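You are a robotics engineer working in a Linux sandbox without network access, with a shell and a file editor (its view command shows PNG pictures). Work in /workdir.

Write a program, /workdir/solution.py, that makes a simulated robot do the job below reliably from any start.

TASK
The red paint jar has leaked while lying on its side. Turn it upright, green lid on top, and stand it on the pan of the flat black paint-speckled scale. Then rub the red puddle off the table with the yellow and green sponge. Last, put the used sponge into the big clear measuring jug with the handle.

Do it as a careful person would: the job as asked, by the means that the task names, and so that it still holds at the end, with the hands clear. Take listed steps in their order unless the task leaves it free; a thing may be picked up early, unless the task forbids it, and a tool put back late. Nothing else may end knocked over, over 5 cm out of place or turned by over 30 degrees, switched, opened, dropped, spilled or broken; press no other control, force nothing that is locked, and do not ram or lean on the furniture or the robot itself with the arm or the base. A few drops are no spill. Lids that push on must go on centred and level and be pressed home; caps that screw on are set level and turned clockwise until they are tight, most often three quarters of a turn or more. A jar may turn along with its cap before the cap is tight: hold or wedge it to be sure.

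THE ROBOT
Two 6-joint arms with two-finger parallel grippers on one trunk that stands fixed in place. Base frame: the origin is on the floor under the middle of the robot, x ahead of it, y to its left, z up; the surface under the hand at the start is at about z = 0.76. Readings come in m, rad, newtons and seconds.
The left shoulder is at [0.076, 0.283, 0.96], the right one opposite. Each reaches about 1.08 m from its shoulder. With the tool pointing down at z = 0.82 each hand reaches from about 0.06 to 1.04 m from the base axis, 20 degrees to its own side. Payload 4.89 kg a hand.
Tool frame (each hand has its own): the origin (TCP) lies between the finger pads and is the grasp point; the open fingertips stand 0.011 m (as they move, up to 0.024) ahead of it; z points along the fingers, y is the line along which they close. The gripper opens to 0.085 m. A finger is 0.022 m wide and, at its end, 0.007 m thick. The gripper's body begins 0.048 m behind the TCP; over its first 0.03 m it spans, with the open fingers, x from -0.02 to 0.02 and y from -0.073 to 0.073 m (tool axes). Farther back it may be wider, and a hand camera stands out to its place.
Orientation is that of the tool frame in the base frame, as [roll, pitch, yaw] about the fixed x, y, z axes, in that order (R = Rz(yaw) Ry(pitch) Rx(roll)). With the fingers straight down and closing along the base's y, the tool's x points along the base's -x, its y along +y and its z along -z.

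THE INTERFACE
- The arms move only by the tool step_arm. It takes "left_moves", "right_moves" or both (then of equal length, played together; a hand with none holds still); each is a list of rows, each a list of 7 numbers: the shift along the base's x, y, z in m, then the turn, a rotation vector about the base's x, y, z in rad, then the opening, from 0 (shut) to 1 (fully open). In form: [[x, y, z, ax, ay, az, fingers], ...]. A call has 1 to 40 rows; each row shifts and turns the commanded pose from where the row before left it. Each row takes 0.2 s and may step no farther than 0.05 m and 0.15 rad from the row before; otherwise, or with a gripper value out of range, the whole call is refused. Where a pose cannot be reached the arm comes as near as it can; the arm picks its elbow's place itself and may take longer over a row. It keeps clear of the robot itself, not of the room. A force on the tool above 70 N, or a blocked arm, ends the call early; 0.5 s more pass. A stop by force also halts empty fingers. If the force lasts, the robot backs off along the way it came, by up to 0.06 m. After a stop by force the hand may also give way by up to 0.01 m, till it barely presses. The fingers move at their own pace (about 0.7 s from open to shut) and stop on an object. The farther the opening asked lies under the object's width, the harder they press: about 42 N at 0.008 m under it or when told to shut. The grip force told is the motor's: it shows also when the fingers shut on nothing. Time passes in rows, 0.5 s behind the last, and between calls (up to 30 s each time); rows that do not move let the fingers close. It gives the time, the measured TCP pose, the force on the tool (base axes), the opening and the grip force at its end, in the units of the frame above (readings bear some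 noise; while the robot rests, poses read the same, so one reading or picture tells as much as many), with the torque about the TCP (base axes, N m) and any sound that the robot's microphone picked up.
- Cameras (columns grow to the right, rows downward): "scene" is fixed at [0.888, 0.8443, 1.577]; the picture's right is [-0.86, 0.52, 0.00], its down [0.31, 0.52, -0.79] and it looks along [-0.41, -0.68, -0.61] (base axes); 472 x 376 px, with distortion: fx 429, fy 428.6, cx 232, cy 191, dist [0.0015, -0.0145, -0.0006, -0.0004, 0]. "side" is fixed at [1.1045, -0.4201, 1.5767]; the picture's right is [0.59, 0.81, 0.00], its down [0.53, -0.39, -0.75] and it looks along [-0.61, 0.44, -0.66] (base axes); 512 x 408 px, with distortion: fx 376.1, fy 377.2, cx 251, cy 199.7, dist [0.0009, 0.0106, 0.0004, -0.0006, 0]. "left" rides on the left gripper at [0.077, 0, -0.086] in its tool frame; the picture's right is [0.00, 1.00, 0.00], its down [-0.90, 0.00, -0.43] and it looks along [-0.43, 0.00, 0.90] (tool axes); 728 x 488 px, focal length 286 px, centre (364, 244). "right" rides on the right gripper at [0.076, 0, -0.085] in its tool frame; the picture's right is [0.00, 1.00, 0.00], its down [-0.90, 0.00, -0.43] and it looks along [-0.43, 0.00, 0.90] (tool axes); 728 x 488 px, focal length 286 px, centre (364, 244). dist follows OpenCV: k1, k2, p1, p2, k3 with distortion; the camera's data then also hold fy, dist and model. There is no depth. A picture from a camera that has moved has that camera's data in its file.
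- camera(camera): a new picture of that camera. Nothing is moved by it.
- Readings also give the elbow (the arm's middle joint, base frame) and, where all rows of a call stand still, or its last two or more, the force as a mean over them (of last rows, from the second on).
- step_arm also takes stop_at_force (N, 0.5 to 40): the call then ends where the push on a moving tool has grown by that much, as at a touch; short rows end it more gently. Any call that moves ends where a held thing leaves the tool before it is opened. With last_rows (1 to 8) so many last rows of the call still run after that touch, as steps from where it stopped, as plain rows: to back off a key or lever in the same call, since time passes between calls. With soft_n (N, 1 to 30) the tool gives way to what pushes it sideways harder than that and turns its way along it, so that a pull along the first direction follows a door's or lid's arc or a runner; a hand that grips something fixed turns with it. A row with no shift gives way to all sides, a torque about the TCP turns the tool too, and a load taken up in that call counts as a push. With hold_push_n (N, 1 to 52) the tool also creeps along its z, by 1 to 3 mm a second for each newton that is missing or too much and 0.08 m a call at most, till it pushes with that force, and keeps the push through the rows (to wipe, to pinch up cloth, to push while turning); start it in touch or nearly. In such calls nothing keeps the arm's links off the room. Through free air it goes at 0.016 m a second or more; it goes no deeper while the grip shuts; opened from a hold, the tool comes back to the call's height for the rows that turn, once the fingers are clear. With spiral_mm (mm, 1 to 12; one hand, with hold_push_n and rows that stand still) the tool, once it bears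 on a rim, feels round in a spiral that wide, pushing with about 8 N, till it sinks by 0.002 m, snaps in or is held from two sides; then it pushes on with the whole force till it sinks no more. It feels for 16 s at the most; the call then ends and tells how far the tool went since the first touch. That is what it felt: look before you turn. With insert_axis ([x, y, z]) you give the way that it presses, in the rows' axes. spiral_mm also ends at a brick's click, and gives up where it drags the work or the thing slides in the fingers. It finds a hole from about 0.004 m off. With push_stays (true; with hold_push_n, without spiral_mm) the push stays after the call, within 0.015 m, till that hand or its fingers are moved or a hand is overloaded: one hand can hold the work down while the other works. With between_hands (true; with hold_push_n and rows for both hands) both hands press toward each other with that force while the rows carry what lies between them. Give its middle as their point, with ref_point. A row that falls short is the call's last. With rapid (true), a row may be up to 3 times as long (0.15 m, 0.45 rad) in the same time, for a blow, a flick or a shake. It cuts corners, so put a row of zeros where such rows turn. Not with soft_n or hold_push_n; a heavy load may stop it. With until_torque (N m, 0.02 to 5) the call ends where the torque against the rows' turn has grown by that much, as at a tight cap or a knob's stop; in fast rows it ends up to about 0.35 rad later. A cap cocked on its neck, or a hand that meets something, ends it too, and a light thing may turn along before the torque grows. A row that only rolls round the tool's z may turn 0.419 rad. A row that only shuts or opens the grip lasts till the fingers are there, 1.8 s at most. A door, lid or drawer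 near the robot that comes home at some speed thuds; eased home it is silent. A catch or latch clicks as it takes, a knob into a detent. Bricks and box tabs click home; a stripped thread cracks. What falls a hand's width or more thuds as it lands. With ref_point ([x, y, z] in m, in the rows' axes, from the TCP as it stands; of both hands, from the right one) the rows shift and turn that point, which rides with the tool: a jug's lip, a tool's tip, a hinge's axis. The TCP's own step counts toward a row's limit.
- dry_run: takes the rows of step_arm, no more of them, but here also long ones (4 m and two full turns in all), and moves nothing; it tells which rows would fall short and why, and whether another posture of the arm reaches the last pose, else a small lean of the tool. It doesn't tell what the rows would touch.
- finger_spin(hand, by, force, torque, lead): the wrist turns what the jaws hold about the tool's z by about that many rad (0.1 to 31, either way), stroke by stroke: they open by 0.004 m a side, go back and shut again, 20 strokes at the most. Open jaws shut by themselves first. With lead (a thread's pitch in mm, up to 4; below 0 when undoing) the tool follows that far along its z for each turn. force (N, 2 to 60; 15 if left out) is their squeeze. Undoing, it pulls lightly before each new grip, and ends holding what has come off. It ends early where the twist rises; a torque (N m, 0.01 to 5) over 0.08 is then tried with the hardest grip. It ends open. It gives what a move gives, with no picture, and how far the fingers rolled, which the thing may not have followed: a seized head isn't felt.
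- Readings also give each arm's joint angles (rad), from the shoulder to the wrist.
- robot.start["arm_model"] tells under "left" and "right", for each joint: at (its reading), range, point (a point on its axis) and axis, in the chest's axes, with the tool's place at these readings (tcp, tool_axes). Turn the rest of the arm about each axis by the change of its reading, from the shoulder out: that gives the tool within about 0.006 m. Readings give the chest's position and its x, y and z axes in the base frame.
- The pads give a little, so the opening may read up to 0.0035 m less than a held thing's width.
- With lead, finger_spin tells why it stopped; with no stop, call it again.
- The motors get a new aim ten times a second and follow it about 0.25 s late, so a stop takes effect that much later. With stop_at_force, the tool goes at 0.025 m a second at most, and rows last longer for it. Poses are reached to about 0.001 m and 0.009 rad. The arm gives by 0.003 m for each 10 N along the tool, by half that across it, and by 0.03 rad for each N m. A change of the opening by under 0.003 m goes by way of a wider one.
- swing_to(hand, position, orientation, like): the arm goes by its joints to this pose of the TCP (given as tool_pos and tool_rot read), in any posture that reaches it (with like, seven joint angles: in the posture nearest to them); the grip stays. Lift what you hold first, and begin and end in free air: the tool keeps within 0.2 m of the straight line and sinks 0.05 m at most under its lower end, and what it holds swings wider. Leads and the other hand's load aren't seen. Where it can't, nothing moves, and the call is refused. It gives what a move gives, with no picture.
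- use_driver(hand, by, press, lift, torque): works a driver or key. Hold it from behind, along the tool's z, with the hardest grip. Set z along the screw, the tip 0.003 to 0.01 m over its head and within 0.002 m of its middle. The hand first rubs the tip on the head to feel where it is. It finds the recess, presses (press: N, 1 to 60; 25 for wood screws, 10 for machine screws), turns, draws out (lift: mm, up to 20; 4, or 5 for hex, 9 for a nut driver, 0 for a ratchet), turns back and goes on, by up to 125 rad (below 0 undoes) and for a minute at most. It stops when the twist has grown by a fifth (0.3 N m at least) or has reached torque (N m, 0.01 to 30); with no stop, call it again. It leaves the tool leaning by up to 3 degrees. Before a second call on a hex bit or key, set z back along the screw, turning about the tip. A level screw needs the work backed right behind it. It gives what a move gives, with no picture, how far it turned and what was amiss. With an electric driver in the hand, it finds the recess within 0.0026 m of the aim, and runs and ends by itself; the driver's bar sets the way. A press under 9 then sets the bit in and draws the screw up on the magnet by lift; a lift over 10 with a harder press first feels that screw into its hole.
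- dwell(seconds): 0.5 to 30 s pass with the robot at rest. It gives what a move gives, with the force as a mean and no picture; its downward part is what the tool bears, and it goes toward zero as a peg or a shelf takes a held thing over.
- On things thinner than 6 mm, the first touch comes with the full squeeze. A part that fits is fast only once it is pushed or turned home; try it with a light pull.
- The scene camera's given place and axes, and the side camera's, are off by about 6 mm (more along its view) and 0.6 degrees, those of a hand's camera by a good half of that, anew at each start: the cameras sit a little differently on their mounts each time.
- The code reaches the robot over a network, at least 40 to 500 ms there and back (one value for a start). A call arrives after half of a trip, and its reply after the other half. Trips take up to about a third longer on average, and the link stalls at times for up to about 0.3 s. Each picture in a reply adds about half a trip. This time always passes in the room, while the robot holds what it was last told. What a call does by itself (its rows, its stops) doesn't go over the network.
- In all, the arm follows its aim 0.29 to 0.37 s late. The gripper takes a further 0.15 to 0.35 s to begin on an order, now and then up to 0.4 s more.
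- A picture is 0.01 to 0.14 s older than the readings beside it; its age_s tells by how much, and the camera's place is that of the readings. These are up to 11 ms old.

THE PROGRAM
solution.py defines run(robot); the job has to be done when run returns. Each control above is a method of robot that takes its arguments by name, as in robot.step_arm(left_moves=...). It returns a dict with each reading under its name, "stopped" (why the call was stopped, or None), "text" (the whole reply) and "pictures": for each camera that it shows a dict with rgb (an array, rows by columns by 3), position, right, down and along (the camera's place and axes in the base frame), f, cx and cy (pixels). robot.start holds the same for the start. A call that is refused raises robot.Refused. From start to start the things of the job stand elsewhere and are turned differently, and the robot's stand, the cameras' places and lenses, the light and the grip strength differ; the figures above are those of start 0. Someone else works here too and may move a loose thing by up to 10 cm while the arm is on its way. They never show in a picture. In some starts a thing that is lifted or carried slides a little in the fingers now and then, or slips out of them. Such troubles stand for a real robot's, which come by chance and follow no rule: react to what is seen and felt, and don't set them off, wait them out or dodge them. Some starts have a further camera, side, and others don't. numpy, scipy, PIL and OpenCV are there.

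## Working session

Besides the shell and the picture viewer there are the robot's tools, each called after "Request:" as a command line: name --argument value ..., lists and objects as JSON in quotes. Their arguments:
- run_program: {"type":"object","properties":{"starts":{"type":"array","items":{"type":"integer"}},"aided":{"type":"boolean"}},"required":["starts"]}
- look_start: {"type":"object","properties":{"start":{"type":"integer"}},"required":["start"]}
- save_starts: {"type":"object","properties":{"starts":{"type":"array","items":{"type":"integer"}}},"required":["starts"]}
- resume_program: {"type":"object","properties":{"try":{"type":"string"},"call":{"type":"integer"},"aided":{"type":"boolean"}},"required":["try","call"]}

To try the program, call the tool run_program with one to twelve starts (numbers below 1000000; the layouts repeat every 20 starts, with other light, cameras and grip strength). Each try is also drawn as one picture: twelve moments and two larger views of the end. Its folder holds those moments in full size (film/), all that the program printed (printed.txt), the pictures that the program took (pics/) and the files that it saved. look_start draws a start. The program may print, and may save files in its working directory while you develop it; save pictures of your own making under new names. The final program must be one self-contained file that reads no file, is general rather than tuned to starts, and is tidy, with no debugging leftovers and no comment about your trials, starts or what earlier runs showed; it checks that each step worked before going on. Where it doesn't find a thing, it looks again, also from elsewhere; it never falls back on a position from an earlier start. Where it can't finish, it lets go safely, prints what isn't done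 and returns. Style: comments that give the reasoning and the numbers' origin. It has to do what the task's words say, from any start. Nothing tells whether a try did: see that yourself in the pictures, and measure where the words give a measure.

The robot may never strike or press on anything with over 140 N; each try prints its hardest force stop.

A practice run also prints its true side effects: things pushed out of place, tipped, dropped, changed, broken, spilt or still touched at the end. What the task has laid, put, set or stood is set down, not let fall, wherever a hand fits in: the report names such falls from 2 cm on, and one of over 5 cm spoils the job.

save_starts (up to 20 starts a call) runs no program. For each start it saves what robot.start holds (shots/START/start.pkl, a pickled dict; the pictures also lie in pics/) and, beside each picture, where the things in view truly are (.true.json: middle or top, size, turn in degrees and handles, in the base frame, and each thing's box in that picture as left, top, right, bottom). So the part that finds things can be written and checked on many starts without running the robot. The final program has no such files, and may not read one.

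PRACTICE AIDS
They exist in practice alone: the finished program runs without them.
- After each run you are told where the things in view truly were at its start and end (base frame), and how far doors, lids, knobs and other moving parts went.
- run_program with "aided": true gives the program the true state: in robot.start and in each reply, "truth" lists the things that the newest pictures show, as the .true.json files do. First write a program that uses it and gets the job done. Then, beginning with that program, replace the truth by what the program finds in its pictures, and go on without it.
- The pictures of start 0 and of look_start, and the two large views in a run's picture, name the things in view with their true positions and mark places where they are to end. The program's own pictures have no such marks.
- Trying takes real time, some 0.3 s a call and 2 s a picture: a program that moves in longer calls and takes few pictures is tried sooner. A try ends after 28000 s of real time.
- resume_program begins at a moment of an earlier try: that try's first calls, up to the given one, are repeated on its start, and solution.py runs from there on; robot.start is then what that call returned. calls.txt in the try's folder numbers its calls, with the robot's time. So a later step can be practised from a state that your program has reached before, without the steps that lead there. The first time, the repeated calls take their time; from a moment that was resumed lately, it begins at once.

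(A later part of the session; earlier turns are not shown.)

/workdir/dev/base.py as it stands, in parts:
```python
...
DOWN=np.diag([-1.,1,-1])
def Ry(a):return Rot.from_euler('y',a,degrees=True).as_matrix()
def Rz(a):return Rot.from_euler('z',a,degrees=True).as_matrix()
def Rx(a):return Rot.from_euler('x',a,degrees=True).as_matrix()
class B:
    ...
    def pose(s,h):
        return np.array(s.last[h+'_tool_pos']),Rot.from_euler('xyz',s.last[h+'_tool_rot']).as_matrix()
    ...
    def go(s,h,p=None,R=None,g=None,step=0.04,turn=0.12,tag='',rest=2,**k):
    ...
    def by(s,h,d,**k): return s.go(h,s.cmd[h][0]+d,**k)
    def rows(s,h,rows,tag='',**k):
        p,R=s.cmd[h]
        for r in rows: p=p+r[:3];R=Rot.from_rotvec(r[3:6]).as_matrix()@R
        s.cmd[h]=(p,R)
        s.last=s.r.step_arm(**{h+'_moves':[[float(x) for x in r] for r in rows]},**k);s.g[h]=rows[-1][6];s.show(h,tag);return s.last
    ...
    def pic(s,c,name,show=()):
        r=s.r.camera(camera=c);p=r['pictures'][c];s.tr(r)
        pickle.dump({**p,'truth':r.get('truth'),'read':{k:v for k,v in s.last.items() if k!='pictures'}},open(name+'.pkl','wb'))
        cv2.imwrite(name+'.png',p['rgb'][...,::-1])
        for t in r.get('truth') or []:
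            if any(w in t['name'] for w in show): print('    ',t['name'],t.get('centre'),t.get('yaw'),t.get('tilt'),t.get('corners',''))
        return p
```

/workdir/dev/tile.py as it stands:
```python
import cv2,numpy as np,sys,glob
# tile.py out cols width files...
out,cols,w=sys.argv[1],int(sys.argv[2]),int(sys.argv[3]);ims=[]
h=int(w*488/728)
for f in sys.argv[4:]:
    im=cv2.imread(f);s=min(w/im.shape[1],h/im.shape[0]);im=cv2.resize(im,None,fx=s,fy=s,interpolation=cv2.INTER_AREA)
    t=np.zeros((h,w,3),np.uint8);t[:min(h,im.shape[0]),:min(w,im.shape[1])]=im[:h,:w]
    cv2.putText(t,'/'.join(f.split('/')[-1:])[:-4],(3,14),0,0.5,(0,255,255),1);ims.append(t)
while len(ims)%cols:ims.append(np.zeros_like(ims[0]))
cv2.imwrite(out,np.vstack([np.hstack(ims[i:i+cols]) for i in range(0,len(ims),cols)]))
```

View /workdir/dev/v.png

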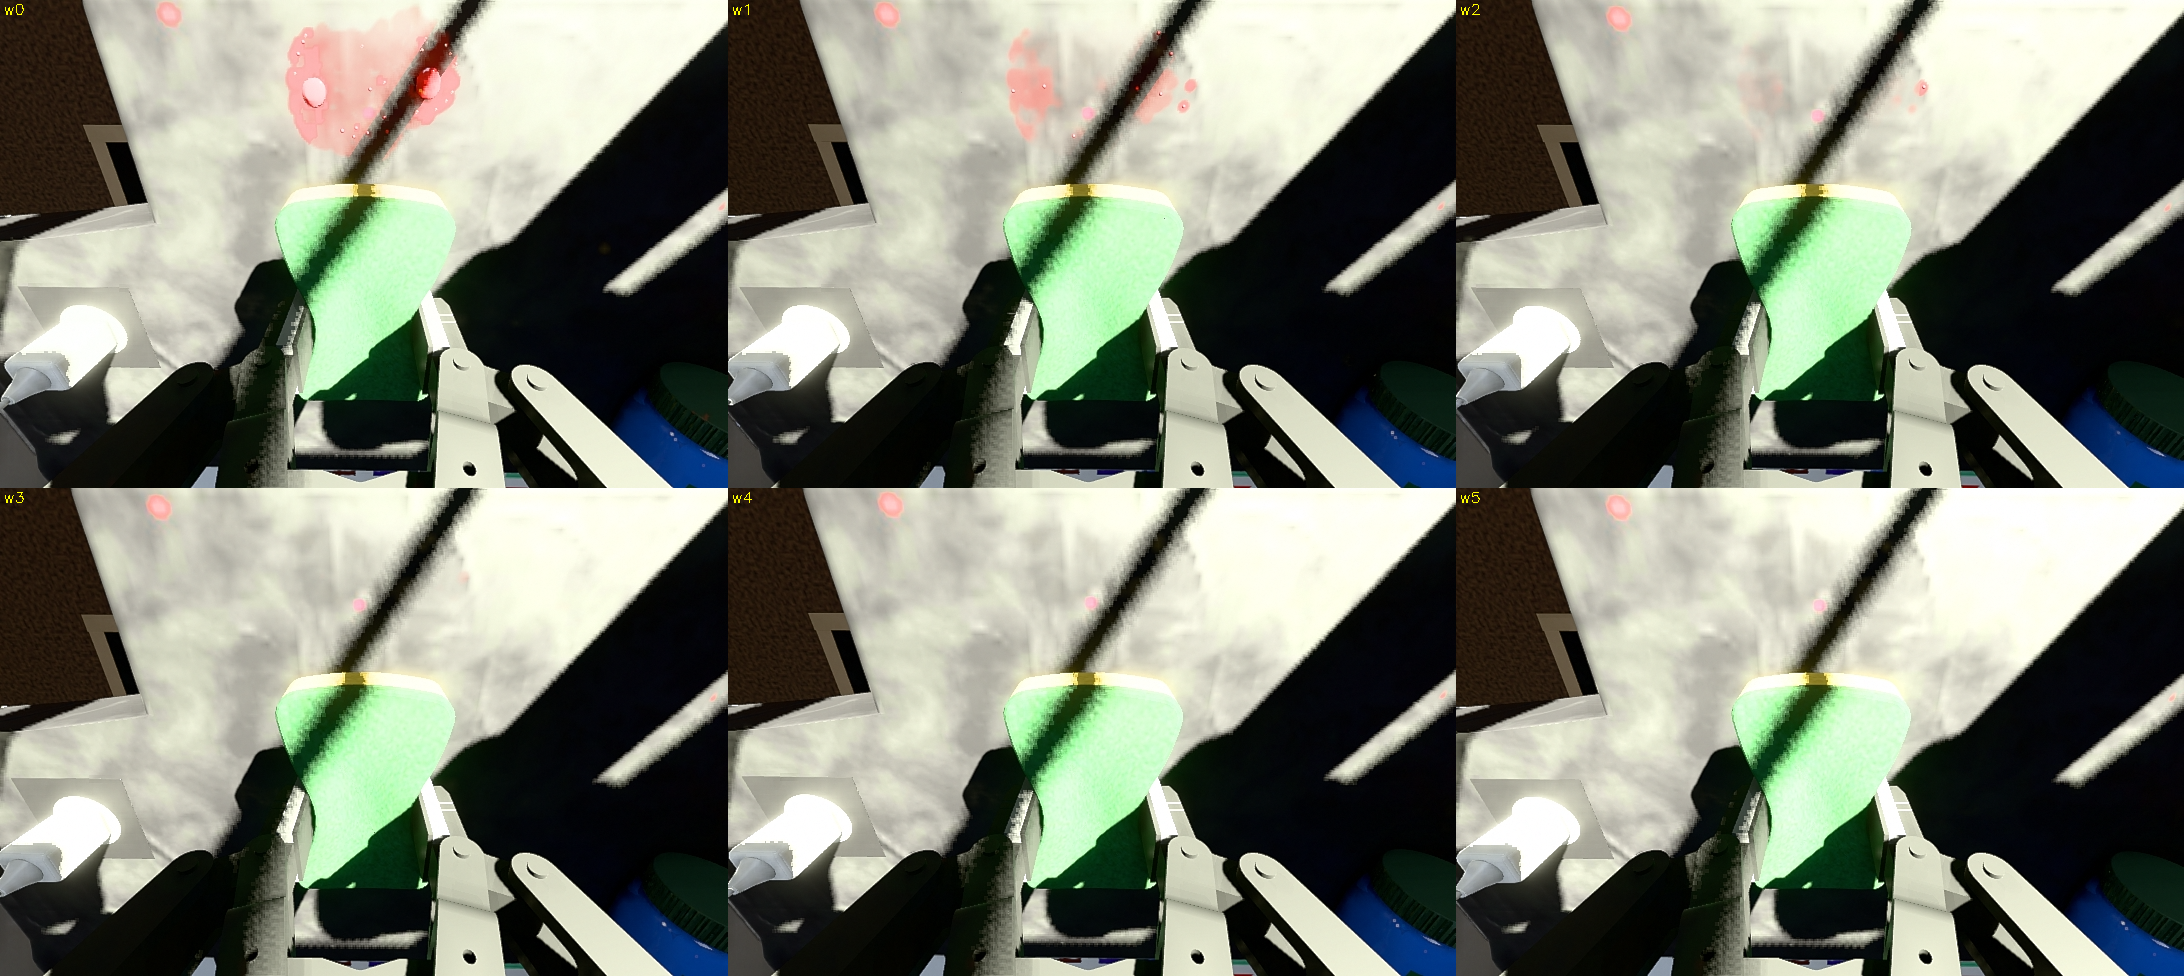

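```bash
cd /workdir; python - <<'E'
import pickle,numpy as np
p=pickle.load(open('runs/007_start1/p0.pkl','rb'))
print({k:v for k,v in p.items() if k not in('rgb','truth','read')})
for u,v in[(300,72),(264,155),(492,35),(365,185)]:
    d=np.array(p['along'])+np.array(p['right'])*(u-p['cx'])/p['f']+np.array(p['down'])*(v-p['cy'])/p['f']
    o=np.array(p['position']);print((o+d*(0.76-o[2])/d[2]).round(4))
E
```

```text
{'position': array([ 0.5237, -0.2693,  1.0653]), 'right': array([4.0e-04, 1.0e+00, 6.9e-03]), 'down': array([ 0.9027, -0.0034,  0.4303]), 'along': array([ 0.4303,  0.0061, -0.9027]), 'f': 285.7, 'cx': 364.0, 'cy': 244.0, 'age_s': 0.044}
[ 0.494 -0.326  0.76 ]
[ 0.5675 -0.37    0.76  ]
[ 0.4659 -0.1545  0.76  ]
[ 0.5988 -0.2661  0.76  ]
```

```bash
cd /workdir; cat > dev/w2.py <<'E'
def run(robot):
    b=B(robot);h='right';b.g[h]=g=0.45
    pud=np.array([0.494,-0.326,0.76])
    def see(n):
        b.cmd[h]=(b.pose(h)[0],DOWN);b.by(h,[0,0,0.03],rest=0)
        b.go(h,pud+[0.085,0,0.10],DOWN);b.pic(h,n)
    def down(d=(0,0)):
        b.go(h,pud+[d[0],d[1],0.045],DOWN);b.by(h,[0,0,-0.03],step=0.002,stop_at_force=3,tag='touch',rest=0)
    see('w0')
    for i in range(2):
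        down()
        b.rows(h,[[0,0,0,0,0,0,g]]*10+[[0,0.005,0,0,0,0,g]]*3+[[0,-0.005,0,0,0,0,g]]*6+[[0,0.005,0,0,0,0,g]]*6+[[0,-0.005,0,0,0,0,g]]*6+[[0,0.005,0,0,0,0,g]]*3,hold_push_n=7,tag='slow');see('w%d'%(i+1))
    print('\n'*1500)
E
cat dev/base.py dev/w2.py > solution.py
```

```text
(no output)
```

Request:
resume_program --try "007_start1" --call 53 --aided true

```text
start 1: the program ran to its end; ended at 129 s after 15 calls; force stops 0; side effects: sponge is still touched; picture: runs/010_start1/film.png
truly, at the start (base frame, m): red paint jar middle [0.863, -0.089, 0.796], turned 90.0 degrees; paint scale pan top [0.618, 0.1, 0.778], turned -90.0 degrees; sponge middle [0.523, -0.152, 0.776]; measuring jug middle [0.615, 0.383, 0.832], turned -14.0 degrees; paint scale middle [0.6, 0.1, 0.769], turned -90.0 degrees; paint scale tare button middle [0.514, 0.045, 0.779], slid to -0.0 (shut 0.0, open 0.002); paint jar lid middle [0.807, -0.089, 0.796], turned 90.0 degrees
truly, at the end (base frame, m): red paint jar middle [0.611, 0.106, 0.841], turned 18.0 degrees; sponge middle [0.579, -0.325, 0.833]; measuring jug middle [0.615, 0.383, 0.832], turned -14.0 degrees; lamp adapter middle [0.774, -0.492, 0.782], turned 90.0 degrees; narrow flat brush middle [0.746, 0.548, 0.865], turned -40.0 degrees; lamp cord middle [0.777, -0.611, 0.78]; wide flat brush middle [0.755, 0.597, 0.865], turned -160.0 degrees; paint jar lid middle [0.611, 0.106, 0.896], turned 18.0 degrees; detail brush middle [0.794, 0.565, 0.865], turned 80.0 degrees; paint scale tare button middle [0.514, 0.045, 0.779], slid to -0.0 (shut 0.0, open 0.002); paint jar lid middle [0.809, -0.011, 0.796], turned 90.0 degrees; brush pot middle [0.765, 0.57, 0.807],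 turned 90.0 degrees; paint scale middle [0.6, 0.1, 0.769], turned -90.0 degrees; blue paint jar middle [0.864, -0.011, 0.796], turned 90.0 degrees
truly, parts that move: paint scale tare button slides from 0 (shut) to 2 (open) mm: -0 at the start, -0 to -0 on the way, -0 at the end
e': [0.18, 0.11, 0.19]}
 t 116.3 r [ 0.4952 -0.3219  0.8024] err [ 1.2  4.1 -2.6] [ 0.2 -0.1  0. ] F [-0.3, -0.3, 0.0] T [-0.01, 0.01, 0.01] w 0.0408 6.2  {'left_mean force': [0.19, 0.26, -0.04], 'right_mean force': [-0.35, -0.12, -0.1]}
touch t 118.0 r [ 0.4945 -0.3237  0.7982] err [0. 0. 0.] [0. 0. 0.] F [-0.1, 0.6, 1.3] T [0.02, 0.0, 0.01] w 0.0412 6.9 stopped in row 5 (right hand): the force on the tool changed by as much as was asked; the commanded pose now lies on the row's line, as far along as the tool got 
slow t 125.5 r [ 0.4944 -0.3255  0.7911] err [-0.1 -1.8 -7.1] [-0.3  0.  -0. ] F [0.6, -3.6, 7.0] T [-0.1, -0.01, -0.04] w 0.0418 9.0  
 t 126.5 r [ 0.4941 -0.3244  0.818 ] err [-0.3  1.1 -3.1] [ 0.2 -0.1  0. ] F [0.4, 0.2, 0.4] T [-0.02, -0.02, 0.02] w 0.0409 6.4  
 t 128.3 r [ 0.5798 -0.3253  0.8561] err [ 0.8  0.7 -3.9] [0.2 0.  0. ] F [-0.3, -0.2, 0.0] T [-0.01, 0.04, 0.03] w 0.0409 6.3  {'left_mean force': [-0.1, -0.26, -0.09], 'right_mean force': [0.37, -0.17, 0.24]}
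```

```bash
cd /workdir; python dev/tile.py dev/v.png 3 520 runs/010_start1/w{0,1,2}.png
```

```text
(no output)
```

View /workdir/dev/v.png

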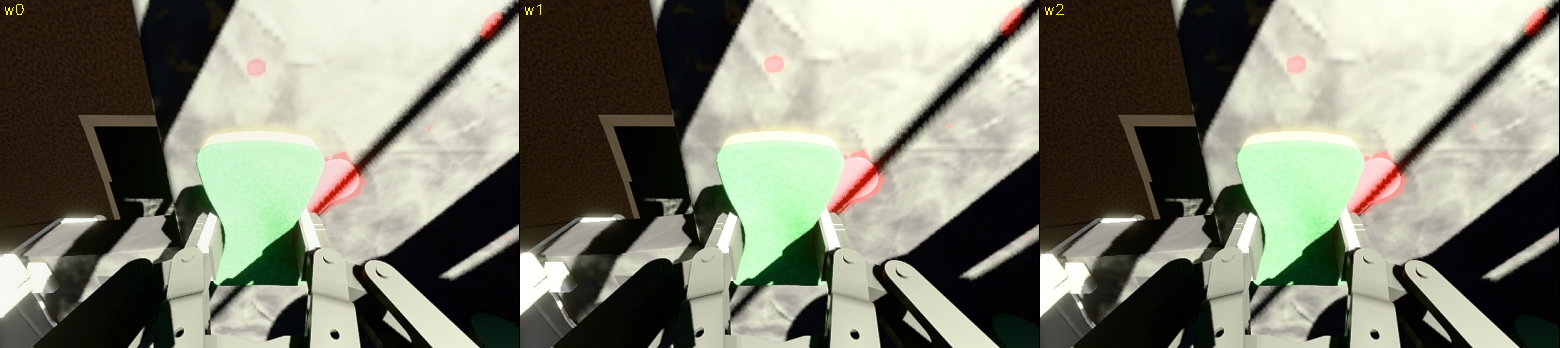

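```bash
cd /workdir; cat > dev/see0.py <<'E'
import itertools
import cv2
import numpy as np
from scipy.optimize import least_squares, minimize
from scipy.spatial.transform import Rotation
TABLE=0.76
FINGER_ROW=285
class View:
    def __init__(self, picture, mount=np.zeros(6)):
        self.rgb = np.ascontiguousarray(picture["rgb"])
        self.f, self.centre = picture["f"], np.array([picture["cx"], picture["cy"]])
        self.told_place = np.array(picture["position"], float)
        self.told_axes = Rotation.from_matrix(np.array([picture["right"], picture["down"], picture["along"]], float).T).as_matrix()
        self.remount(mount)
    def remount(self, mount):
        self.place = self.told_place + self.told_axes @ mount[:3]
        self.axes = self.told_axes @ Rotation.from_rotvec(mount[3:]).as_matrix()
    def project(self, points):
        local = (np.asarray(points) - self.place) @ self.axes
        return self.centre + self.f * local[..., :2] / np.maximum(local[..., 2:], 1e-3)
    def rays(self, pixels):
        flat = (np.asarray(pixels, float) - self.centre) / self.f
        rays = np.concatenate([flat, np.ones_like(flat[..., :1])], -1) @ self.axes.T
        return rays / np.linalg.norm(rays, axis=-1, keepdims=True)
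    def on_level(self, pixels, z):
        rays = self.rays(pixels)
        return self.place + rays * (z - self.place[2]) / np.minimum(rays[..., 2:], -1e-3)
class Plan:
    def __init__(self, view, z, middle, half, cell):
        self.z,self.cell=z,cell
        self.corner=np.asarray(middle[:2])-half
        steps=np.arange(int(2*half/cell)+1)*cell
        x,y=np.meshgrid(self.corner[0]+steps,self.corner[1]+steps)
        self.points=np.dstack([x,y,np.full_like(x,z)])
        self.pixels=view.project(self.points).astype(np.float32)
        self.rgb=self.warp(view.rgb)
        self.seen=self.warp(view.clear)>0
    def warp(self,image):
        return cv2.remap(image,self.pixels,None,cv2.INTER_LINEAR)
    def place(self,cells):
        xy=self.corner+np.asarray(cells)*self.cell
        return np.concatenate([xy,np.full_like(xy[...,:1],self.z)],-1)
E
cat > dev/cal.py <<'E'
import pickle,sys,time
exec(open('dev/see0.py').read())
np.set_printoptions(precision=2,suppress=True,linewidth=200)
def load(f):
    p=pickle.load(open(f,'rb'));v=View(p);v.truth={t['name']:t for t in p['truth'] or []}
    v.clear=np.zeros(v.rgb.shape[:2],np.uint8);v.clear[:285]=255
    return v
def calibrate(views,middle,verbose=True):
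    sift=cv2.SIFT_create(contrastThreshold=0.02);feats=[]
    for v in views:
        pl=Plan(v,TABLE+0.02,middle,0.4,0.001)
        g=cv2.cvtColor(pl.rgb,cv2.COLOR_RGB2GRAY);g=(255*np.sqrt(g/255.)).astype(np.uint8)
        k,d=sift.detectAndCompute(g,cv2.erode(pl.seen.astype(np.uint8),np.ones((15,15))))
        P=pl.place([q.pt for q in k]);feats.append((P,v.project(P),d))
    pairs=[]
    for a,b in itertools.combinations(range(len(views)),2):
        (Pa,ua,da),(Pb,ub,db)=feats[a],feats[b]
        near=(np.linalg.norm(Pa[:,None]-Pb[None],axis=2)<0.05).astype(np.uint8)
        ms=[m[0] for m in cv2.BFMatcher().knnMatch(da,db,2,mask=near) if len(m)==2 and m[0].distance<0.7*m[1].distance]
        if ms:pairs.append((views[a],views[b],ua[[m.queryIdx for m in ms]],ub[[m.trainIdx for m in ms]]))
    sig=np.array([.003,.003,.006,.006,.006,.006])
    def miss(m):
        for v in views:v.remount(m)
        out=[]
        for A,B,ua,ub in pairs:
            ra,rb=A.rays(ua),B.rays(ub);base=B.place-A.place
            na,nb=np.cross(base,ra),np.cross(base,rb)
            out.append(A.f*np.sum(na*rb,1)/np.sqrt(np.sum(na**2+nb**2,1)))
        return np.concatenate(out)
    m=np.zeros(6)
    for s in(4,2,1,0.5):
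        r=least_squares(lambda x:np.r_[miss(x*sig)/s,x],m/sig,loss='cauchy');m=r.x*sig
    e=miss(m);sd=np.sqrt(np.diag(np.linalg.inv(r.jac.T@r.jac)))*sig
    if verbose:print([len(p[2]) for p in pairs],'inl',(abs(e)<0.7).mean().round(2),'med',np.median(abs(e)).round(2),'t',m[:3]*1000,'w',np.degrees(m[3:]),'sd',sd[:3]*1000,np.degrees(sd[3:]))
    return m
if __name__=='__main__':
  for s in(1,2,3):
    for names,mid in((['r0','r1','r2','r3'],[.7,0]),(['r0','r1','r2'],[.7,0]),(['r1','r2','r3','j0','j1'],[.7,0]),(['l0','l1','l2','l3'],[.7,.2])):
        t=time.time();print(s,names,end=' ');calibrate([load(f'runs/007_start{s}/{n}.pkl') for n in names],mid)
  print(time.time()-t)
E
python dev/cal.py
```

```text
1 ['r0', 'r1', 'r2', 'r3'] [154, 131, 117, 139, 108, 199] inl 0.75 med 0.15 t [ 0.92 -2.34  3.47] w [ 0.24 -0.35 -0.36] sd [0.44 0.56 0.45] [0.08 0.05 0.06]
1 ['r0', 'r1', 'r2'] [154, 131, 139] inl 0.78 med 0.14 t [ 1.08 -0.1   1.31] w [ 0.36 -0.47 -0.3 ] sd [0.64 2.05 3.42] [0.18 0.13 0.1 ]
1 ['r1', 'r2', 'r3', 'j0', 'j1'] [139, 108, 73, 29, 199, 116, 17, 41, 20, 64] inl 0.62 med 0.27 t [ 1.4  -2.58  3.09] w [ 0.18 -0.36 -0.58] sd [0.31 0.42 0.35] [0.05 0.04 0.06]
1 ['l0', 'l1', 'l2', 'l3'] [138, 77, 66, 161, 169, 184] inl 0.79 med 0.15 t [ 2.32  0.97 -3.51] w [-0.32 -0.15  0.05] sd [0.44 0.69 0.46] [0.1  0.05 0.04]
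2 ['r0', 'r1', 'r2', 'r3'] [210, 170, 131, 194, 141, 214] inl 0.82 med 0.16 t [ 2.94  0.39 -1.72] w [-0.19  0.29 -0.05] sd [0.33 0.55 0.34] [0.08 0.04 0.05]
2 ['r0', 'r1', 'r2'] [210, 170, 194] inl 0.84 med 0.13 t [ 2.67  0.72 -3.57] w [-0.3   0.26 -0.08] sd [0.52 1.95 2.62] [0.13 0.1  0.09]
2 ['r1', 'r2', 'r3', 'j0', 'j1'] [194, 141, 120, 37, 214, 94, 2, 34, 12, 83] inl 0.73 med 0.2 t [ 3.23 -1.27 -1.51] w [-0.41  0.24 -0.01] sd [0.23 0.41 0.31] [0.05 0.03 0.03]
2 ['l0', 'l1', 'l2', 'l3'] [87, 71, 47, 125, 183, 211] inl 0.74 med 0.17 t [0.76 0.29 0.5 ] w [-0.12 -0.07 -0.  ] sd [0.46 0.57 0.5 ] [0.08 0.05 0.04]
3 ['r0', 'r1', 'r2', 'r3'] [157, 123, 145, 146, 123, 219] inl 0.81 med 0.13 t [ 2.3  -2.34 -0.93] w [ 0.09 -0.07 -0.27] sd [0.41 0.52 0.42] [0.07 0.05 0.05]
3 ['r0', 'r1', 'r2'] [157, 123, 146] inl 0.77 med 0.15 t [ 1.97 -1.82  0.15] w [ 0.22 -0.01 -0.21] sd [0.65 2.36 3.42] [0.15 0.14 0.09]
3 ['r1', 'r2', 'r3', 'j0', 'j1'] [146, 123, 60, 22, 219, 89, 15, 9, 5, 73] inl 0.71 med 0.17 t [ 2.44 -2.29  0.57] w [ 0.13 -0.1  -0.26] sd [0.32 0.45 0.37] [0.05 0.04 0.05]
3 ['l0', 'l1', 'l2', 'l3'] [113, 78, 112, 187, 243, 177] inl 0.72 med 0.21 t [-0.21  4.45 10.98] w [0.27 0.01 0.3 ] sd [0.38 0.53 0.39] [0.08 0.04 0.04]
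1.8022480010986328
```

```bash
cd /workdir; python dev/tile.py dev/v.png 4 540 runs/007_start1/{l0,l1,g0,g1}.png runs/007_start2/{l0,l3,g0,g1}.png runs/007_start3/{l0,g1,g2,g3}.png
```

```text
(no output)
```

View /workdir/dev/v.png

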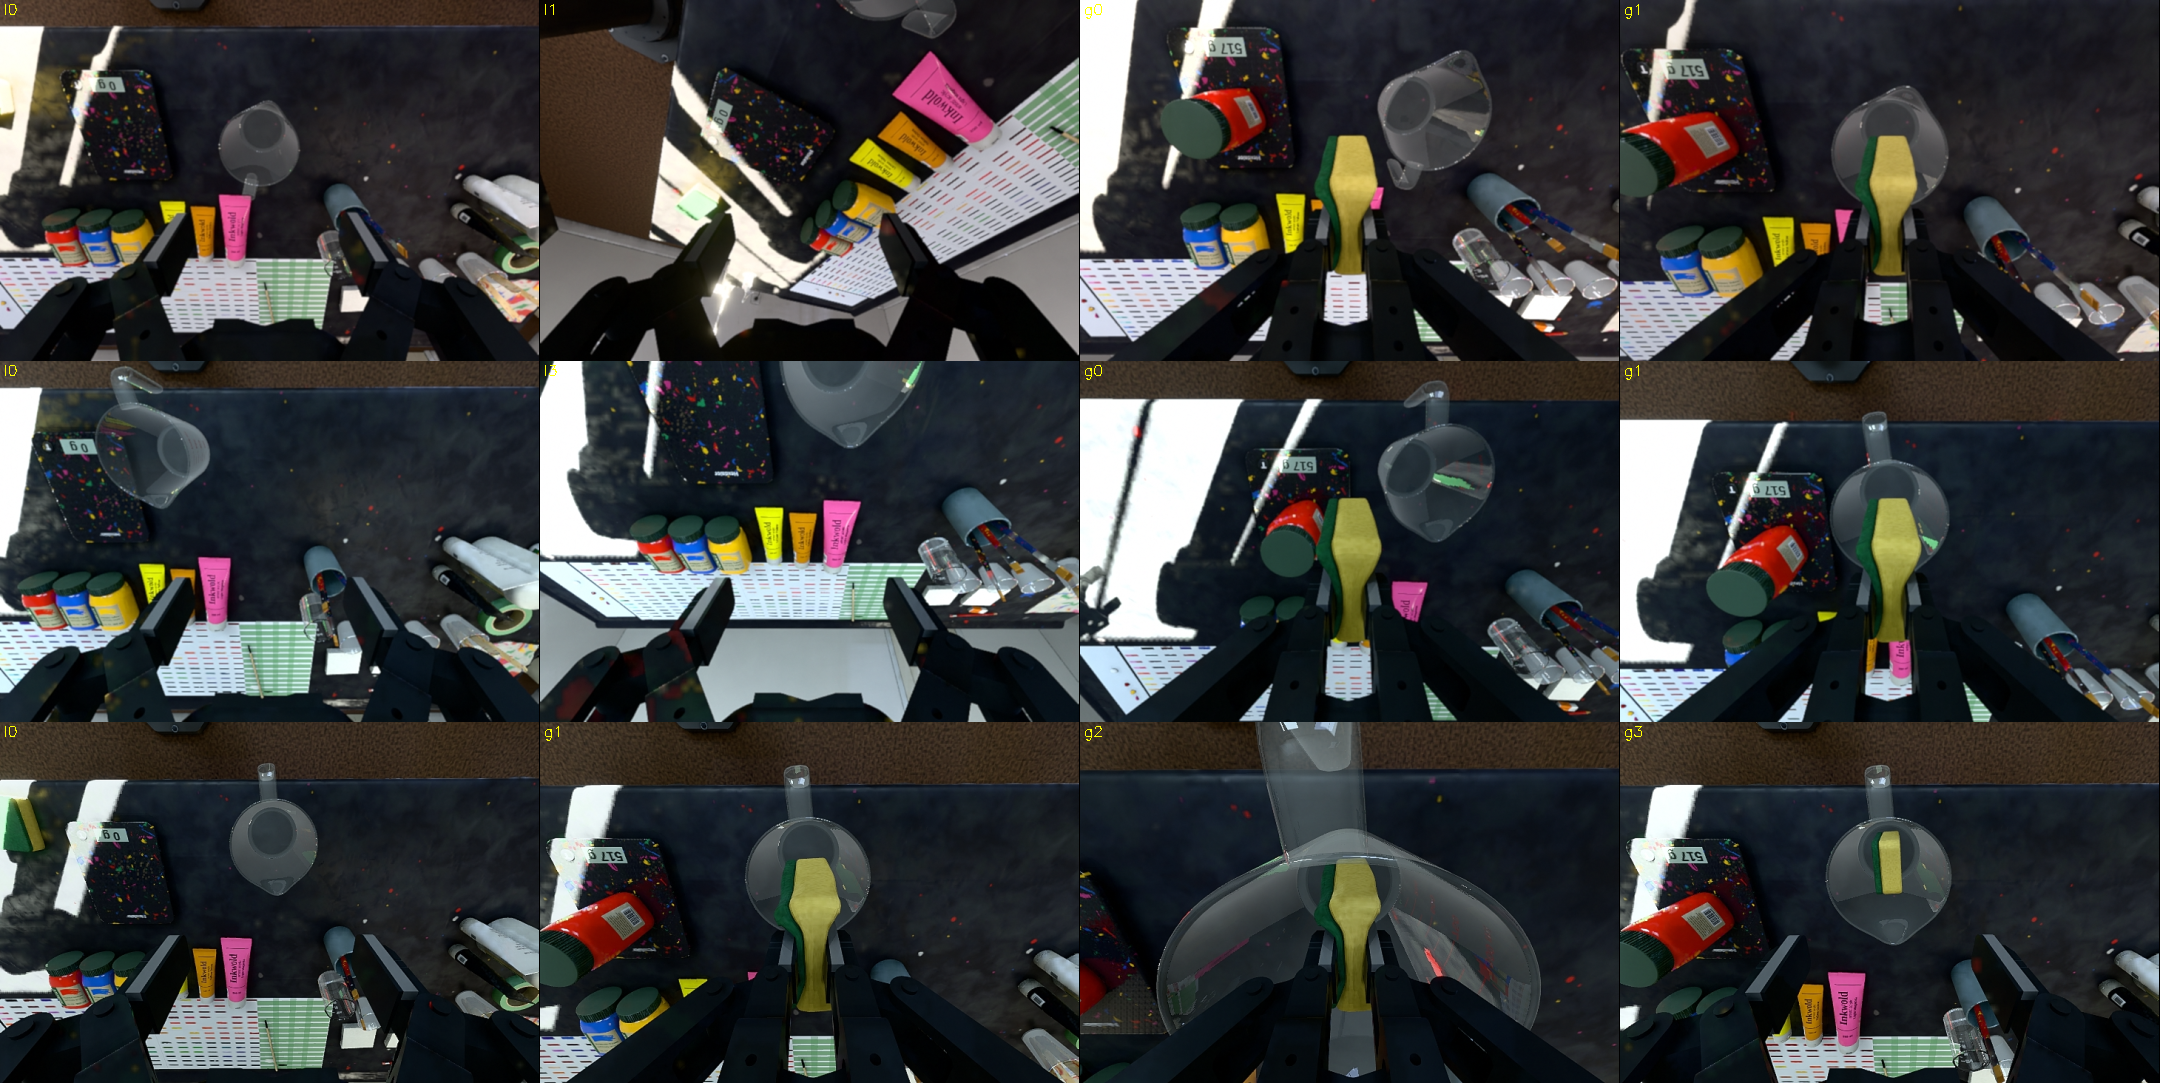

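```bash
cd /workdir; cat > dev/collect.py <<'E'
B.show=lambda s,h,tag='':None
def unit(a): return np.array([np.cos(np.radians(a)),np.sin(np.radians(a)),0])
def look(b,h,pt,d,yaw=0,tilt=0,name='x',show=(),side=0):
    R=Rz(yaw)@Ry(-tilt)@Rx(side)@DOWN
    old={k:np.array(v.get('centre',v.get('top',[0,0,0]))) for k,v in b.T.items()}
    b.go(h,np.array(pt)-d*R[:,2],R,rest=3,tag=name);p=b.pic(h,name,show)
    for k,v in b.T.items():
        if k in old and np.linalg.norm(np.array(v.get('centre',v.get('top',[0,0,0])))-old[k])>0.004:print('MOVED',name,k,old[k],v)
    return p
def run(robot):
    b=B(robot);h='right';L='left'
    pickle.dump(robot.start,open('start.pkl','wb'))
    b.go(L,[0.5,0.42,1.15],DOWN);
    look(b,h,[0.62,-0.15,0.76],0.34,0,0,'r0')
    look(b,h,[0.68,0.0,0.76],0.28,60,15,'r1')
    look(b,h,[0.66,0.0,0.76],0.28,-60,-15,'r2')
    look(b,h,[0.74,-0.02,0.76],0.28,0,20,'r3')
    c=np.array(b.T['red paint jar']['centre'])
    look(b,h,c,0.16,0,10,'j0')
    look(b,h,c,0.08,0,20,'j1')
    c=np.array(b.T['paint scale pan']['top'])
    look(b,h,c+[0.03,0,0],0.20,0,0,'c0')
    look(b,h,c+[0.04,-0.37,0],0.16,0,0,'p0')
    for i,d in enumerate((0.18,0.10)):
        S=b.T['sponge'];c=np.array(S['centre']);k=np.array(S['corners'])[:,:2]
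        e=[k[1]-k[0],k[2]-k[1]];e.sort(key=np.linalg.norm);yaw=np.degrees(np.arctan2(e[1][1],e[1][0]));yaw=(yaw+90)%180-90
        look(b,h,c+(0 if i else 0.04)*unit(0),d,yaw if i else 0,0,'s%d'%i)
    look(b,h,c,0.04,yaw,0,'s2')
    b.by(h,[0,0,0.15])
    b.go(h,[0.5,-0.3,1.1],DOWN)
    look(b,L,[0.66,0.16,0.76],0.32,-60,15,'l1')
    look(b,L,[0.64,0.16,0.76],0.32,60,-15,'l2')
    look(b,L,[0.72,0.2,0.76],0.34,0,20,'l3')
    look(b,L,[0.60,0.40,0.76],0.38,0,0,'l0')
    t=b.T['measuring jug'];j=np.array(t['centre'])-0.0145*unit(t['yaw']);j[2]=0.76
    look(b,L,j+[0.03,-0.08,0],0.30,0,0,'g0')
    look(b,L,j,0.26,0,0,'g1')
E
cat dev/base.py dev/collect.py > solution.py
```

```text
(no output)
```

Request:
run_program --starts '[4,5,6,7,8,9,10,11]' --aided true

```text
start 4: the program ran to its end; ended at 55 s after 37 calls; force stops 0; side effects: none; picture: runs/011_start4/film.png
truly, at the start (base frame, m): red paint jar middle [0.863, -0.089, 0.796], turned 90.0 degrees; paint scale pan top [0.618, 0.1, 0.778], turned -90.0 degrees; sponge middle [0.499, -0.144, 0.776]; measuring jug middle [0.582, 0.372, 0.832], turned 38.0 degrees; paint scale middle [0.6, 0.1, 0.769], turned -90.0 degrees; paint scale tare button middle [0.514, 0.045, 0.779], slid to -0.0 (shut 0.0, open 0.002)
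truly, at the end (base frame, m): red paint jar middle [0.863, -0.089, 0.796], turned 90.0 degrees; paint scale pan top [0.618, 0.1, 0.778], turned -90.0 degrees; sponge middle [0.499, -0.144, 0.776]; measuring jug middle [0.582, 0.372, 0.832], turned 38.0 degrees; narrow flat brush middle [0.746, 0.548, 0.865], turned -40.0 degrees; wide flat brush middle [0.755, 0.597, 0.865], turned -160.0 degrees; detail brush middle [0.794, 0.565, 0.865], turned 80.0 degrees; brush pot middle [0.765, 0.57, 0.807], turned 90.0 degrees; paint scale middle [0.6, 0.1, 0.769], turned -90.0 degrees; magenta paint tube middle [0.852, 0.315, 0.777], turned -92.0 degrees; paint scale tare button middle [0.514, 0.045, 0.779], slid to -0.0 (shut 0.0, open 0.002); ochre paint tube middle [0.866, 0.233, 0.773], turned -92.0 degrees; lemon paint tube middle [0.851, 0.161, 0.773], turned -91.0 degrees; paint jar lid middle [0.81, 0.065, 0.796], turned 90.0 degrees; brush water pot middle [0.9, 0.565, 0.807], turned 90.0 degrees; magenta tube lid middle [0.95, 0.311, 0.79], turned to 0.0 degrees (shut 0.0, open 150.0)
truly, parts that move: paint scale tare button slides from 0 (shut) to 2 (open) mm: -0 at the start, -0 to -0 on the way, -0 at the end; lemon tube lid turns from 0 (shut) to 150 (open) degrees: -0 at the start, -0 to -0 on the way, -0 at the end; ochre tube lid turns from 0 (shut) to 150 (open) degrees: -0 at the start, -0 to -0 on the way, -0 at the end; magenta tube lid turns from 0 (shut) to 150 (open) degrees: 0 at the start, 0 to 0 on the way, 0 at the end

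start 5: the program ran to its end; ended at 65 s after 37 calls; force stops 0; side effects: none; picture: runs/011_start5/film.png
truly, at the start (base frame, m): red paint jar middle [0.863, -0.089, 0.796], turned 90.0 degrees; paint scale pan top [0.618, 0.1, 0.778], turned -90.0 degrees; sponge middle [0.48, -0.235, 0.776]; measuring jug middle [0.655, 0.361, 0.832], turned -90.0 degrees; paint scale middle [0.6, 0.1, 0.769], turned -90.0 degrees; paint scale tare button middle [0.514, 0.045, 0.779], slid to -0.0 (shut 0.0, open 0.002)
truly, at the end (base frame, m): red paint jar middle [0.863, -0.089, 0.796], turned 90.0 degrees; paint scale pan top [0.618, 0.1, 0.778], turned -90.0 degrees; sponge middle [0.48, -0.235, 0.776]; measuring jug middle [0.655, 0.361, 0.832], turned -90.0 degrees; narrow flat brush middle [0.746, 0.548, 0.865], turned -40.0 degrees; detail brush middle [0.794, 0.565, 0.865], turned 80.0 degrees; wide flat brush middle [0.755, 0.597, 0.865], turned -160.0 degrees; brush pot middle [0.765, 0.57, 0.807], turned 90.0 degrees; magenta paint tube middle [0.852, 0.315, 0.777], turned -92.0 degrees; ochre paint tube middle [0.866, 0.233, 0.773], turned -92.0 degrees; paint scale middle [0.6, 0.1, 0.769], turned -90.0 degrees; magenta tube lid middle [0.95, 0.311, 0.79], turned to 0.0 degrees (shut 0.0, open 150.0); brush water pot middle [0.9, 0.565, 0.807], turned 90.0 degrees; lemon paint tube middle [0.851, 0.161, 0.773], turned -91.0 degrees; ochre tube lid middle [0.943, 0.23, 0.783], turned to -0.0 degrees (shut 0.0, open 150.0); paint jar lid middle [0.81, 0.065, 0.796], turned 90.0 degrees
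truly, parts that move: paint scale tare button slides from 0 (shut) to 2 (open) mm: -0 at the start, -0 to -0 on the way, -0 at the end; lemon tube lid turns from 0 (shut) to 150 (open) degrees: -0 at the start, -0 to -0 on the way, -0 at the end; ochre tube lid turns from 0 (shut) to 150 (open) degrees: -0 at the start, -0 to -0 on the way, -0 at the end; clamp lamp key slides from 0 (shut) to 2 (open) mm: -0 at the start, -0 to -0 on the way, -0 at the end; magenta tube lid turns from 0 (shut) to 150 (open) degrees: 0 at the start, 0 to 0 on the way, 0 at the end

start 6: the program ran to its end; ended at 64 s after 37 calls; force stops 0; side effects: none; picture: runs/011_start6/film.png
truly, at the start (base frame, m): red paint jar middle [0.863, -0.139, 0.796], turned 90.0 degrees; paint scale pan top [0.618, 0.05, 0.778], turned -90.0 degrees; sponge middle [0.61, -0.147, 0.776]; measuring jug middle [0.525, 0.422, 0.832], turned -81.0 degrees
truly, at the end (base frame, m): red paint jar middle [0.863, -0.139, 0.796], turned 90.0 degrees; paint scale pan top [0.618, 0.05, 0.778], turned -90.0 degrees; sponge middle [0.61, -0.147, 0.776]; measuring jug middle [0.525, 0.422, 0.832], turned -81.0 degrees; narrow flat brush middle [0.746, 0.498, 0.865], turned -40.0 degrees; wide flat brush middle [0.755, 0.547, 0.865], turned -160.0 degrees; detail brush middle [0.794, 0.515, 0.865], turned 80.0 degrees; brush pot middle [0.765, 0.52, 0.807], turned 90.0 degrees; paint scale tare button middle [0.514, -0.005, 0.779], slid to -0.0 (shut 0.0, open 0.002); brush water pot middle [0.9, 0.515, 0.807], turned 90.0 degrees
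truly, parts that move: paint scale tare button slides from 0 (shut) to 2 (open) mm: -0 at the start, -0 to -0 on the way, -0 at the end; lemon tube lid turns from 0 (shut) to 150 (open) degrees: -0 at the start, -0 to -0 on the way, -0 at the end; ochre tube lid turns from 0 (shut) to 150 (open) degrees: -0 at the start, -0 to -0 on the way, -0 at the end; magenta tube lid turns from 0 (shut) to 150 (open) degrees: 0 at the start, 0 to 0 on the way, 0 at the end

start 7: the program ran to its end; ended at 61 s after 37 calls; force stops 0; side effects: none; picture: runs/011_start7/film.png
truly, at the start (base frame, m): red paint jar middle [0.813, -0.139, 0.796], turned 90.0 degrees; paint scale pan top [0.568, 0.05, 0.778], turned -90.0 degrees; sponge middle [0.445, -0.151, 0.776]; measuring jug middle [0.577, 0.33, 0.832], turned 115.0 degrees; paint scale tare button middle [0.464, -0.005, 0.779], slid to -0.0 (shut 0.0, open 0.002); paint jar lid middle [0.757, -0.139, 0.796], turned 90.0 degrees; paint jar lid middle [0.759, -0.061, 0.796], turned 90.0 degrees
truly, at the end (base frame, m): red paint jar middle [0.813, -0.139, 0.796], turned 90.0 degrees; paint scale pan top [0.568, 0.05, 0.778], turned -90.0 degrees; sponge middle [0.445, -0.151, 0.776]; measuring jug middle [0.577, 0.33, 0.832], turned 115.0 degrees; narrow flat brush middle [0.696, 0.498, 0.865], turned -40.0 degrees; detail brush middle [0.744, 0.515, 0.865], turned 80.0 degrees; wide flat brush middle [0.705, 0.547, 0.865], turned -160.0 degrees; brush pot middle [0.715, 0.52, 0.807], turned 90.0 degrees; magenta paint tube middle [0.802, 0.265, 0.777], turned -92.0 degrees; paint scale middle [0.55, 0.05, 0.769], turned -90.0 degrees; ochre paint tube middle [0.816, 0.183,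 0.773], turned -92.0 degrees; lemon paint tube middle [0.801, 0.111, 0.773], turned -91.0 degrees; magenta tube lid middle [0.9, 0.261, 0.79], turned to 0.0 degrees (shut 0.0, open 150.0); brush water pot middle [0.85, 0.515, 0.807], turned 90.0 degrees; ochre tube lid middle [0.893, 0.18, 0.783], turned to -0.0 degrees (shut 0.0, open 150.0); paint jar lid middle [0.76, 0.015, 0.796], turned 90.0 degrees
truly, parts that move: paint scale tare button slides from 0 (shut) to 2 (open) mm: -0 at the start, -0 to -0 on the way, -0 at the end; lemon tube lid turns from 0 (shut) to 150 (open) degrees: -0 at the start, -0 to -0 on the way, -0 at the end; ochre tube lid turns from 0 (shut) to 150 (open) degrees: -0 at the start, -0 to -0 on the way, -0 at the end; magenta tube lid turns from 0 (shut) to 150 (open) degrees: 0 at the start, 0 to 0 on the way, 0 at the end

start 8: the program ran to its end; ended at 59 s after 37 calls; force stops 0; side effects: none; picture: runs/011_start8/film.png
truly, at the start (base frame, m): red paint jar middle [0.913, -0.139, 0.796], turned 90.0 degrees; paint scale pan top [0.668, 0.05, 0.778], turned -90.0 degrees; sponge middle [0.501, -0.231, 0.776]; measuring jug middle [0.61, 0.321, 0.832], turned -67.0 degrees; paint scale tare button middle [0.564, -0.005, 0.779], slid to -0.0 (shut 0.0, open 0.002)
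truly, at the end (base frame, m): red paint jar middle [0.913, -0.139, 0.796], turned 90.0 degrees; paint scale pan top [0.668, 0.05, 0.778], turned -90.0 degrees; sponge middle [0.501, -0.231, 0.776]; measuring jug middle [0.61, 0.321, 0.832], turned -67.0 degrees; narrow flat brush middle [0.796, 0.498, 0.865], turned -40.0 degrees; wide flat brush middle [0.805, 0.547, 0.865], turned -160.0 degrees; detail brush middle [0.844, 0.515, 0.865], turned 80.0 degrees; brush pot middle [0.815, 0.52, 0.807], turned 90.0 degrees; paint scale middle [0.65, 0.05, 0.769], turned -90.0 degrees; magenta paint tube middle [0.902, 0.265, 0.777], turned -92.0 degrees; paint scale tare button middle [0.564, -0.005, 0.779], slid to -0.0 (shut 0.0, open 0.002); ochre paint tube middle [0.916, 0.183, 0.773], turned -92.0 degrees; brush water pot middle [0.95, 0.515, 0.807], turned 90.0 degrees
truly, parts that move: paint scale tare button slides from 0 (shut) to 2 (open) mm: -0 at the start, -0 to -0 on the way, -0 at the end; lemon tube lid turns from 0 (shut) to 150 (open) degrees: -0 at the start, -0 to -0 on the way, -0 at the end; ochre tube lid turns from 0 (shut) to 150 (open) degrees: -0 at the start, -0 to -0 on the way, -0 at the end; magenta tube lid turns from 0 (shut) to 150 (open) degrees: 0 at the start, 0 to 0 on the way, 0 at the end

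start 9: the program ran to its end; ended at 75 s after 37 calls; force stops 0; side effects: none; picture: runs/011_start9/film.png
truly, at the start (base frame, m): red paint jar middle [0.863, -0.089, 0.796], turned 90.0 degrees; paint scale pan top [0.618, 0.1, 0.778], turned -90.0 degrees; sponge middle [0.52, -0.07, 0.776]; measuring jug middle [0.696, 0.447, 0.832], turned -3.0 degrees; paint scale tare button middle [0.514, 0.045, 0.779], slid to -0.0 (shut 0.0, open 0.002); paint scale middle [0.6, 0.1, 0.769], turned -90.0 degrees; paint jar lid middle [0.807, -0.089, 0.796], turned 90.0 degrees
truly, at the end (base frame, m): red paint jar middle [0.863, -0.089, 0.796], turned 90.0 degrees; paint scale pan top [0.618, 0.1, 0.778], turned -90.0 degrees; sponge middle [0.52, -0.07, 0.776]; measuring jug middle [0.696, 0.447, 0.832], turned -3.0 degrees; narrow flat brush middle [0.746, 0.548, 0.865], turned -40.0 degrees; wide flat brush middle [0.755, 0.597, 0.865], turned -160.0 degrees; detail brush middle [0.794, 0.565, 0.865], turned 80.0 degrees; brush pot middle [0.765, 0.57, 0.807], turned 90.0 degrees; brush water pot middle [0.9, 0.565, 0.807], turned 90.0 degrees; magenta paint tube middle [0.852, 0.315, 0.777], turned -92.0 degrees; magenta tube lid middle [0.95, 0.311, 0.79], turned to 0.0 degrees (shut 0.0, open 150.0); ochre paint tube middle [0.866, 0.233, 0.773], turned -92.0 degrees; masking tape strip middle [0.989, 0.474, 0.761], turned 90.0 degrees; ochre tube lid middle [0.943, 0.23, 0.783], turned to -0.0 degrees (shut 0.0, open 150.0); lemon paint tube middle [0.851, 0.161, 0.773], turned -91.0 degrees; masking tape strip middle [1.014, 0.474, 0.761], turned 90.0 degrees
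truly, parts that move: paint scale tare button slides from 0 (shut) to 2 (open) mm: -0 at the start, -0 to -0 on the way, -0 at the end; lemon tube lid turns from 0 (shut) to 150 (open) degrees: -0 at the start, -0 to -0 on the way, -0 at the end; ochre tube lid turns from 0 (shut) to 150 (open) degrees: -0 at the start, -0 to -0 on the way, -0 at the end; magenta tube lid turns from 0 (shut) to 150 (open) degrees: 0 at the start, 0 to 0 on the way, 0 at the end

start 10: the program ran to its end; ended at 71 s after 37 calls; force stops 0; side effects: none; picture: runs/011_start10/film.png
truly, at the start (base frame, m): red paint jar middle [0.863, -0.089, 0.796], turned 90.0 degrees; paint scale pan top [0.618, 0.1, 0.778], turned -90.0 degrees; sponge middle [0.641, -0.137, 0.776]; measuring jug middle [0.596, 0.375, 0.832], turned 137.0 degrees; paint scale middle [0.6, 0.1, 0.769], turned -90.0 degrees; paint scale tare button middle [0.514, 0.045, 0.779], slid to -0.0 (shut 0.0, open 0.002)
truly, at the end (base frame, m): red paint jar middle [0.863, -0.089, 0.796], turned 90.0 degrees; paint scale pan top [0.618, 0.1, 0.778], turned -90.0 degrees; sponge middle [0.641, -0.137, 0.776]; measuring jug middle [0.596, 0.375, 0.832], turned 137.0 degrees; narrow flat brush middle [0.746, 0.548, 0.865], turned -40.0 degrees; wide flat brush middle [0.755, 0.597, 0.865], turned -160.0 degrees; detail brush middle [0.794, 0.565, 0.865], turned 80.0 degrees; brush pot middle [0.765, 0.57, 0.807], turned 90.0 degrees; magenta paint tube middle [0.852, 0.315, 0.777], turned -92.0 degrees; paint scale middle [0.6, 0.1, 0.769], turned -90.0 degrees; ochre paint tube middle [0.866, 0.233, 0.773], turned -92.0 degrees; lemon paint tube middle [0.851, 0.161, 0.773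], turned -91.0 degrees; paint scale tare button middle [0.514, 0.045, 0.779], slid to -0.0 (shut 0.0, open 0.002); magenta tube lid middle [0.95, 0.311, 0.79], turned to 0.0 degrees (shut 0.0, open 150.0); brush water pot middle [0.9, 0.565, 0.807], turned 90.0 degrees; paint jar lid middle [0.81, 0.065, 0.796], turned 90.0 degrees
truly, parts that move: paint scale tare button slides from 0 (shut) to 2 (open) mm: -0 at the start, -0 to -0 on the way, -0 at the end; lemon tube lid turns from 0 (shut) to 150 (open) degrees: -0 at the start, -0 to -0 on the way, -0 at the end; ochre tube lid turns from 0 (shut) to 150 (open) degrees: -0 at the start, -0 to -0 on the way, -0 at the end; magenta tube lid turns from 0 (shut) to 150 (open) degrees: 0 at the start, 0 to 0 on the way, 0 at the end

start 11: the program ran to its end; ended at 73 s after 37 calls; force stops 0; side effects: none; picture: runs/011_start11/film.png
truly, at the start (base frame, m): red paint jar middle [0.863, -0.139, 0.796], turned 90.0 degrees; paint scale pan top [0.618, 0.05, 0.778], turned -90.0 degrees; sponge middle [0.482, -0.218, 0.776]; measuring jug middle [0.482, 0.433, 0.832], turned -90.0 degrees
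truly, at the end (base frame, m): red paint jar middle [0.863, -0.139, 0.796], turned 90.0 degrees; paint scale pan top [0.618, 0.05, 0.778], turned -90.0 degrees; sponge middle [0.482, -0.218, 0.776]; measuring jug middle [0.482, 0.433, 0.832], turned -90.0 degrees; narrow flat brush middle [0.746, 0.498, 0.865], turned -40.0 degrees; wide flat brush middle [0.755, 0.547, 0.865], turned -160.0 degrees; detail brush middle [0.794, 0.515, 0.865], turned 80.0 degrees; brush pot middle [0.765, 0.52, 0.807], turned 90.0 degrees; paint scale tare button middle [0.514, -0.005, 0.779], slid to -0.0 (shut 0.0, open 0.002)
truly, parts that move: paint scale tare button slides from 0 (shut) to 2 (open) mm: -0 at the start, -0 to -0 on the way, -0 at the end; lemon tube lid turns from 0 (shut) to 150 (open) degrees: -0 at the start, -0 to -0 on the way, -0 at the end; ochre tube lid turns from 0 (shut) to 150 (open) degrees: -0 at the start, -0 to -0 on the way, -0 at the end; magenta tube lid turns from 0 (shut) to 150 (open) degrees: 0 at the start, 0 to 0 on the way, 0 at the end
```

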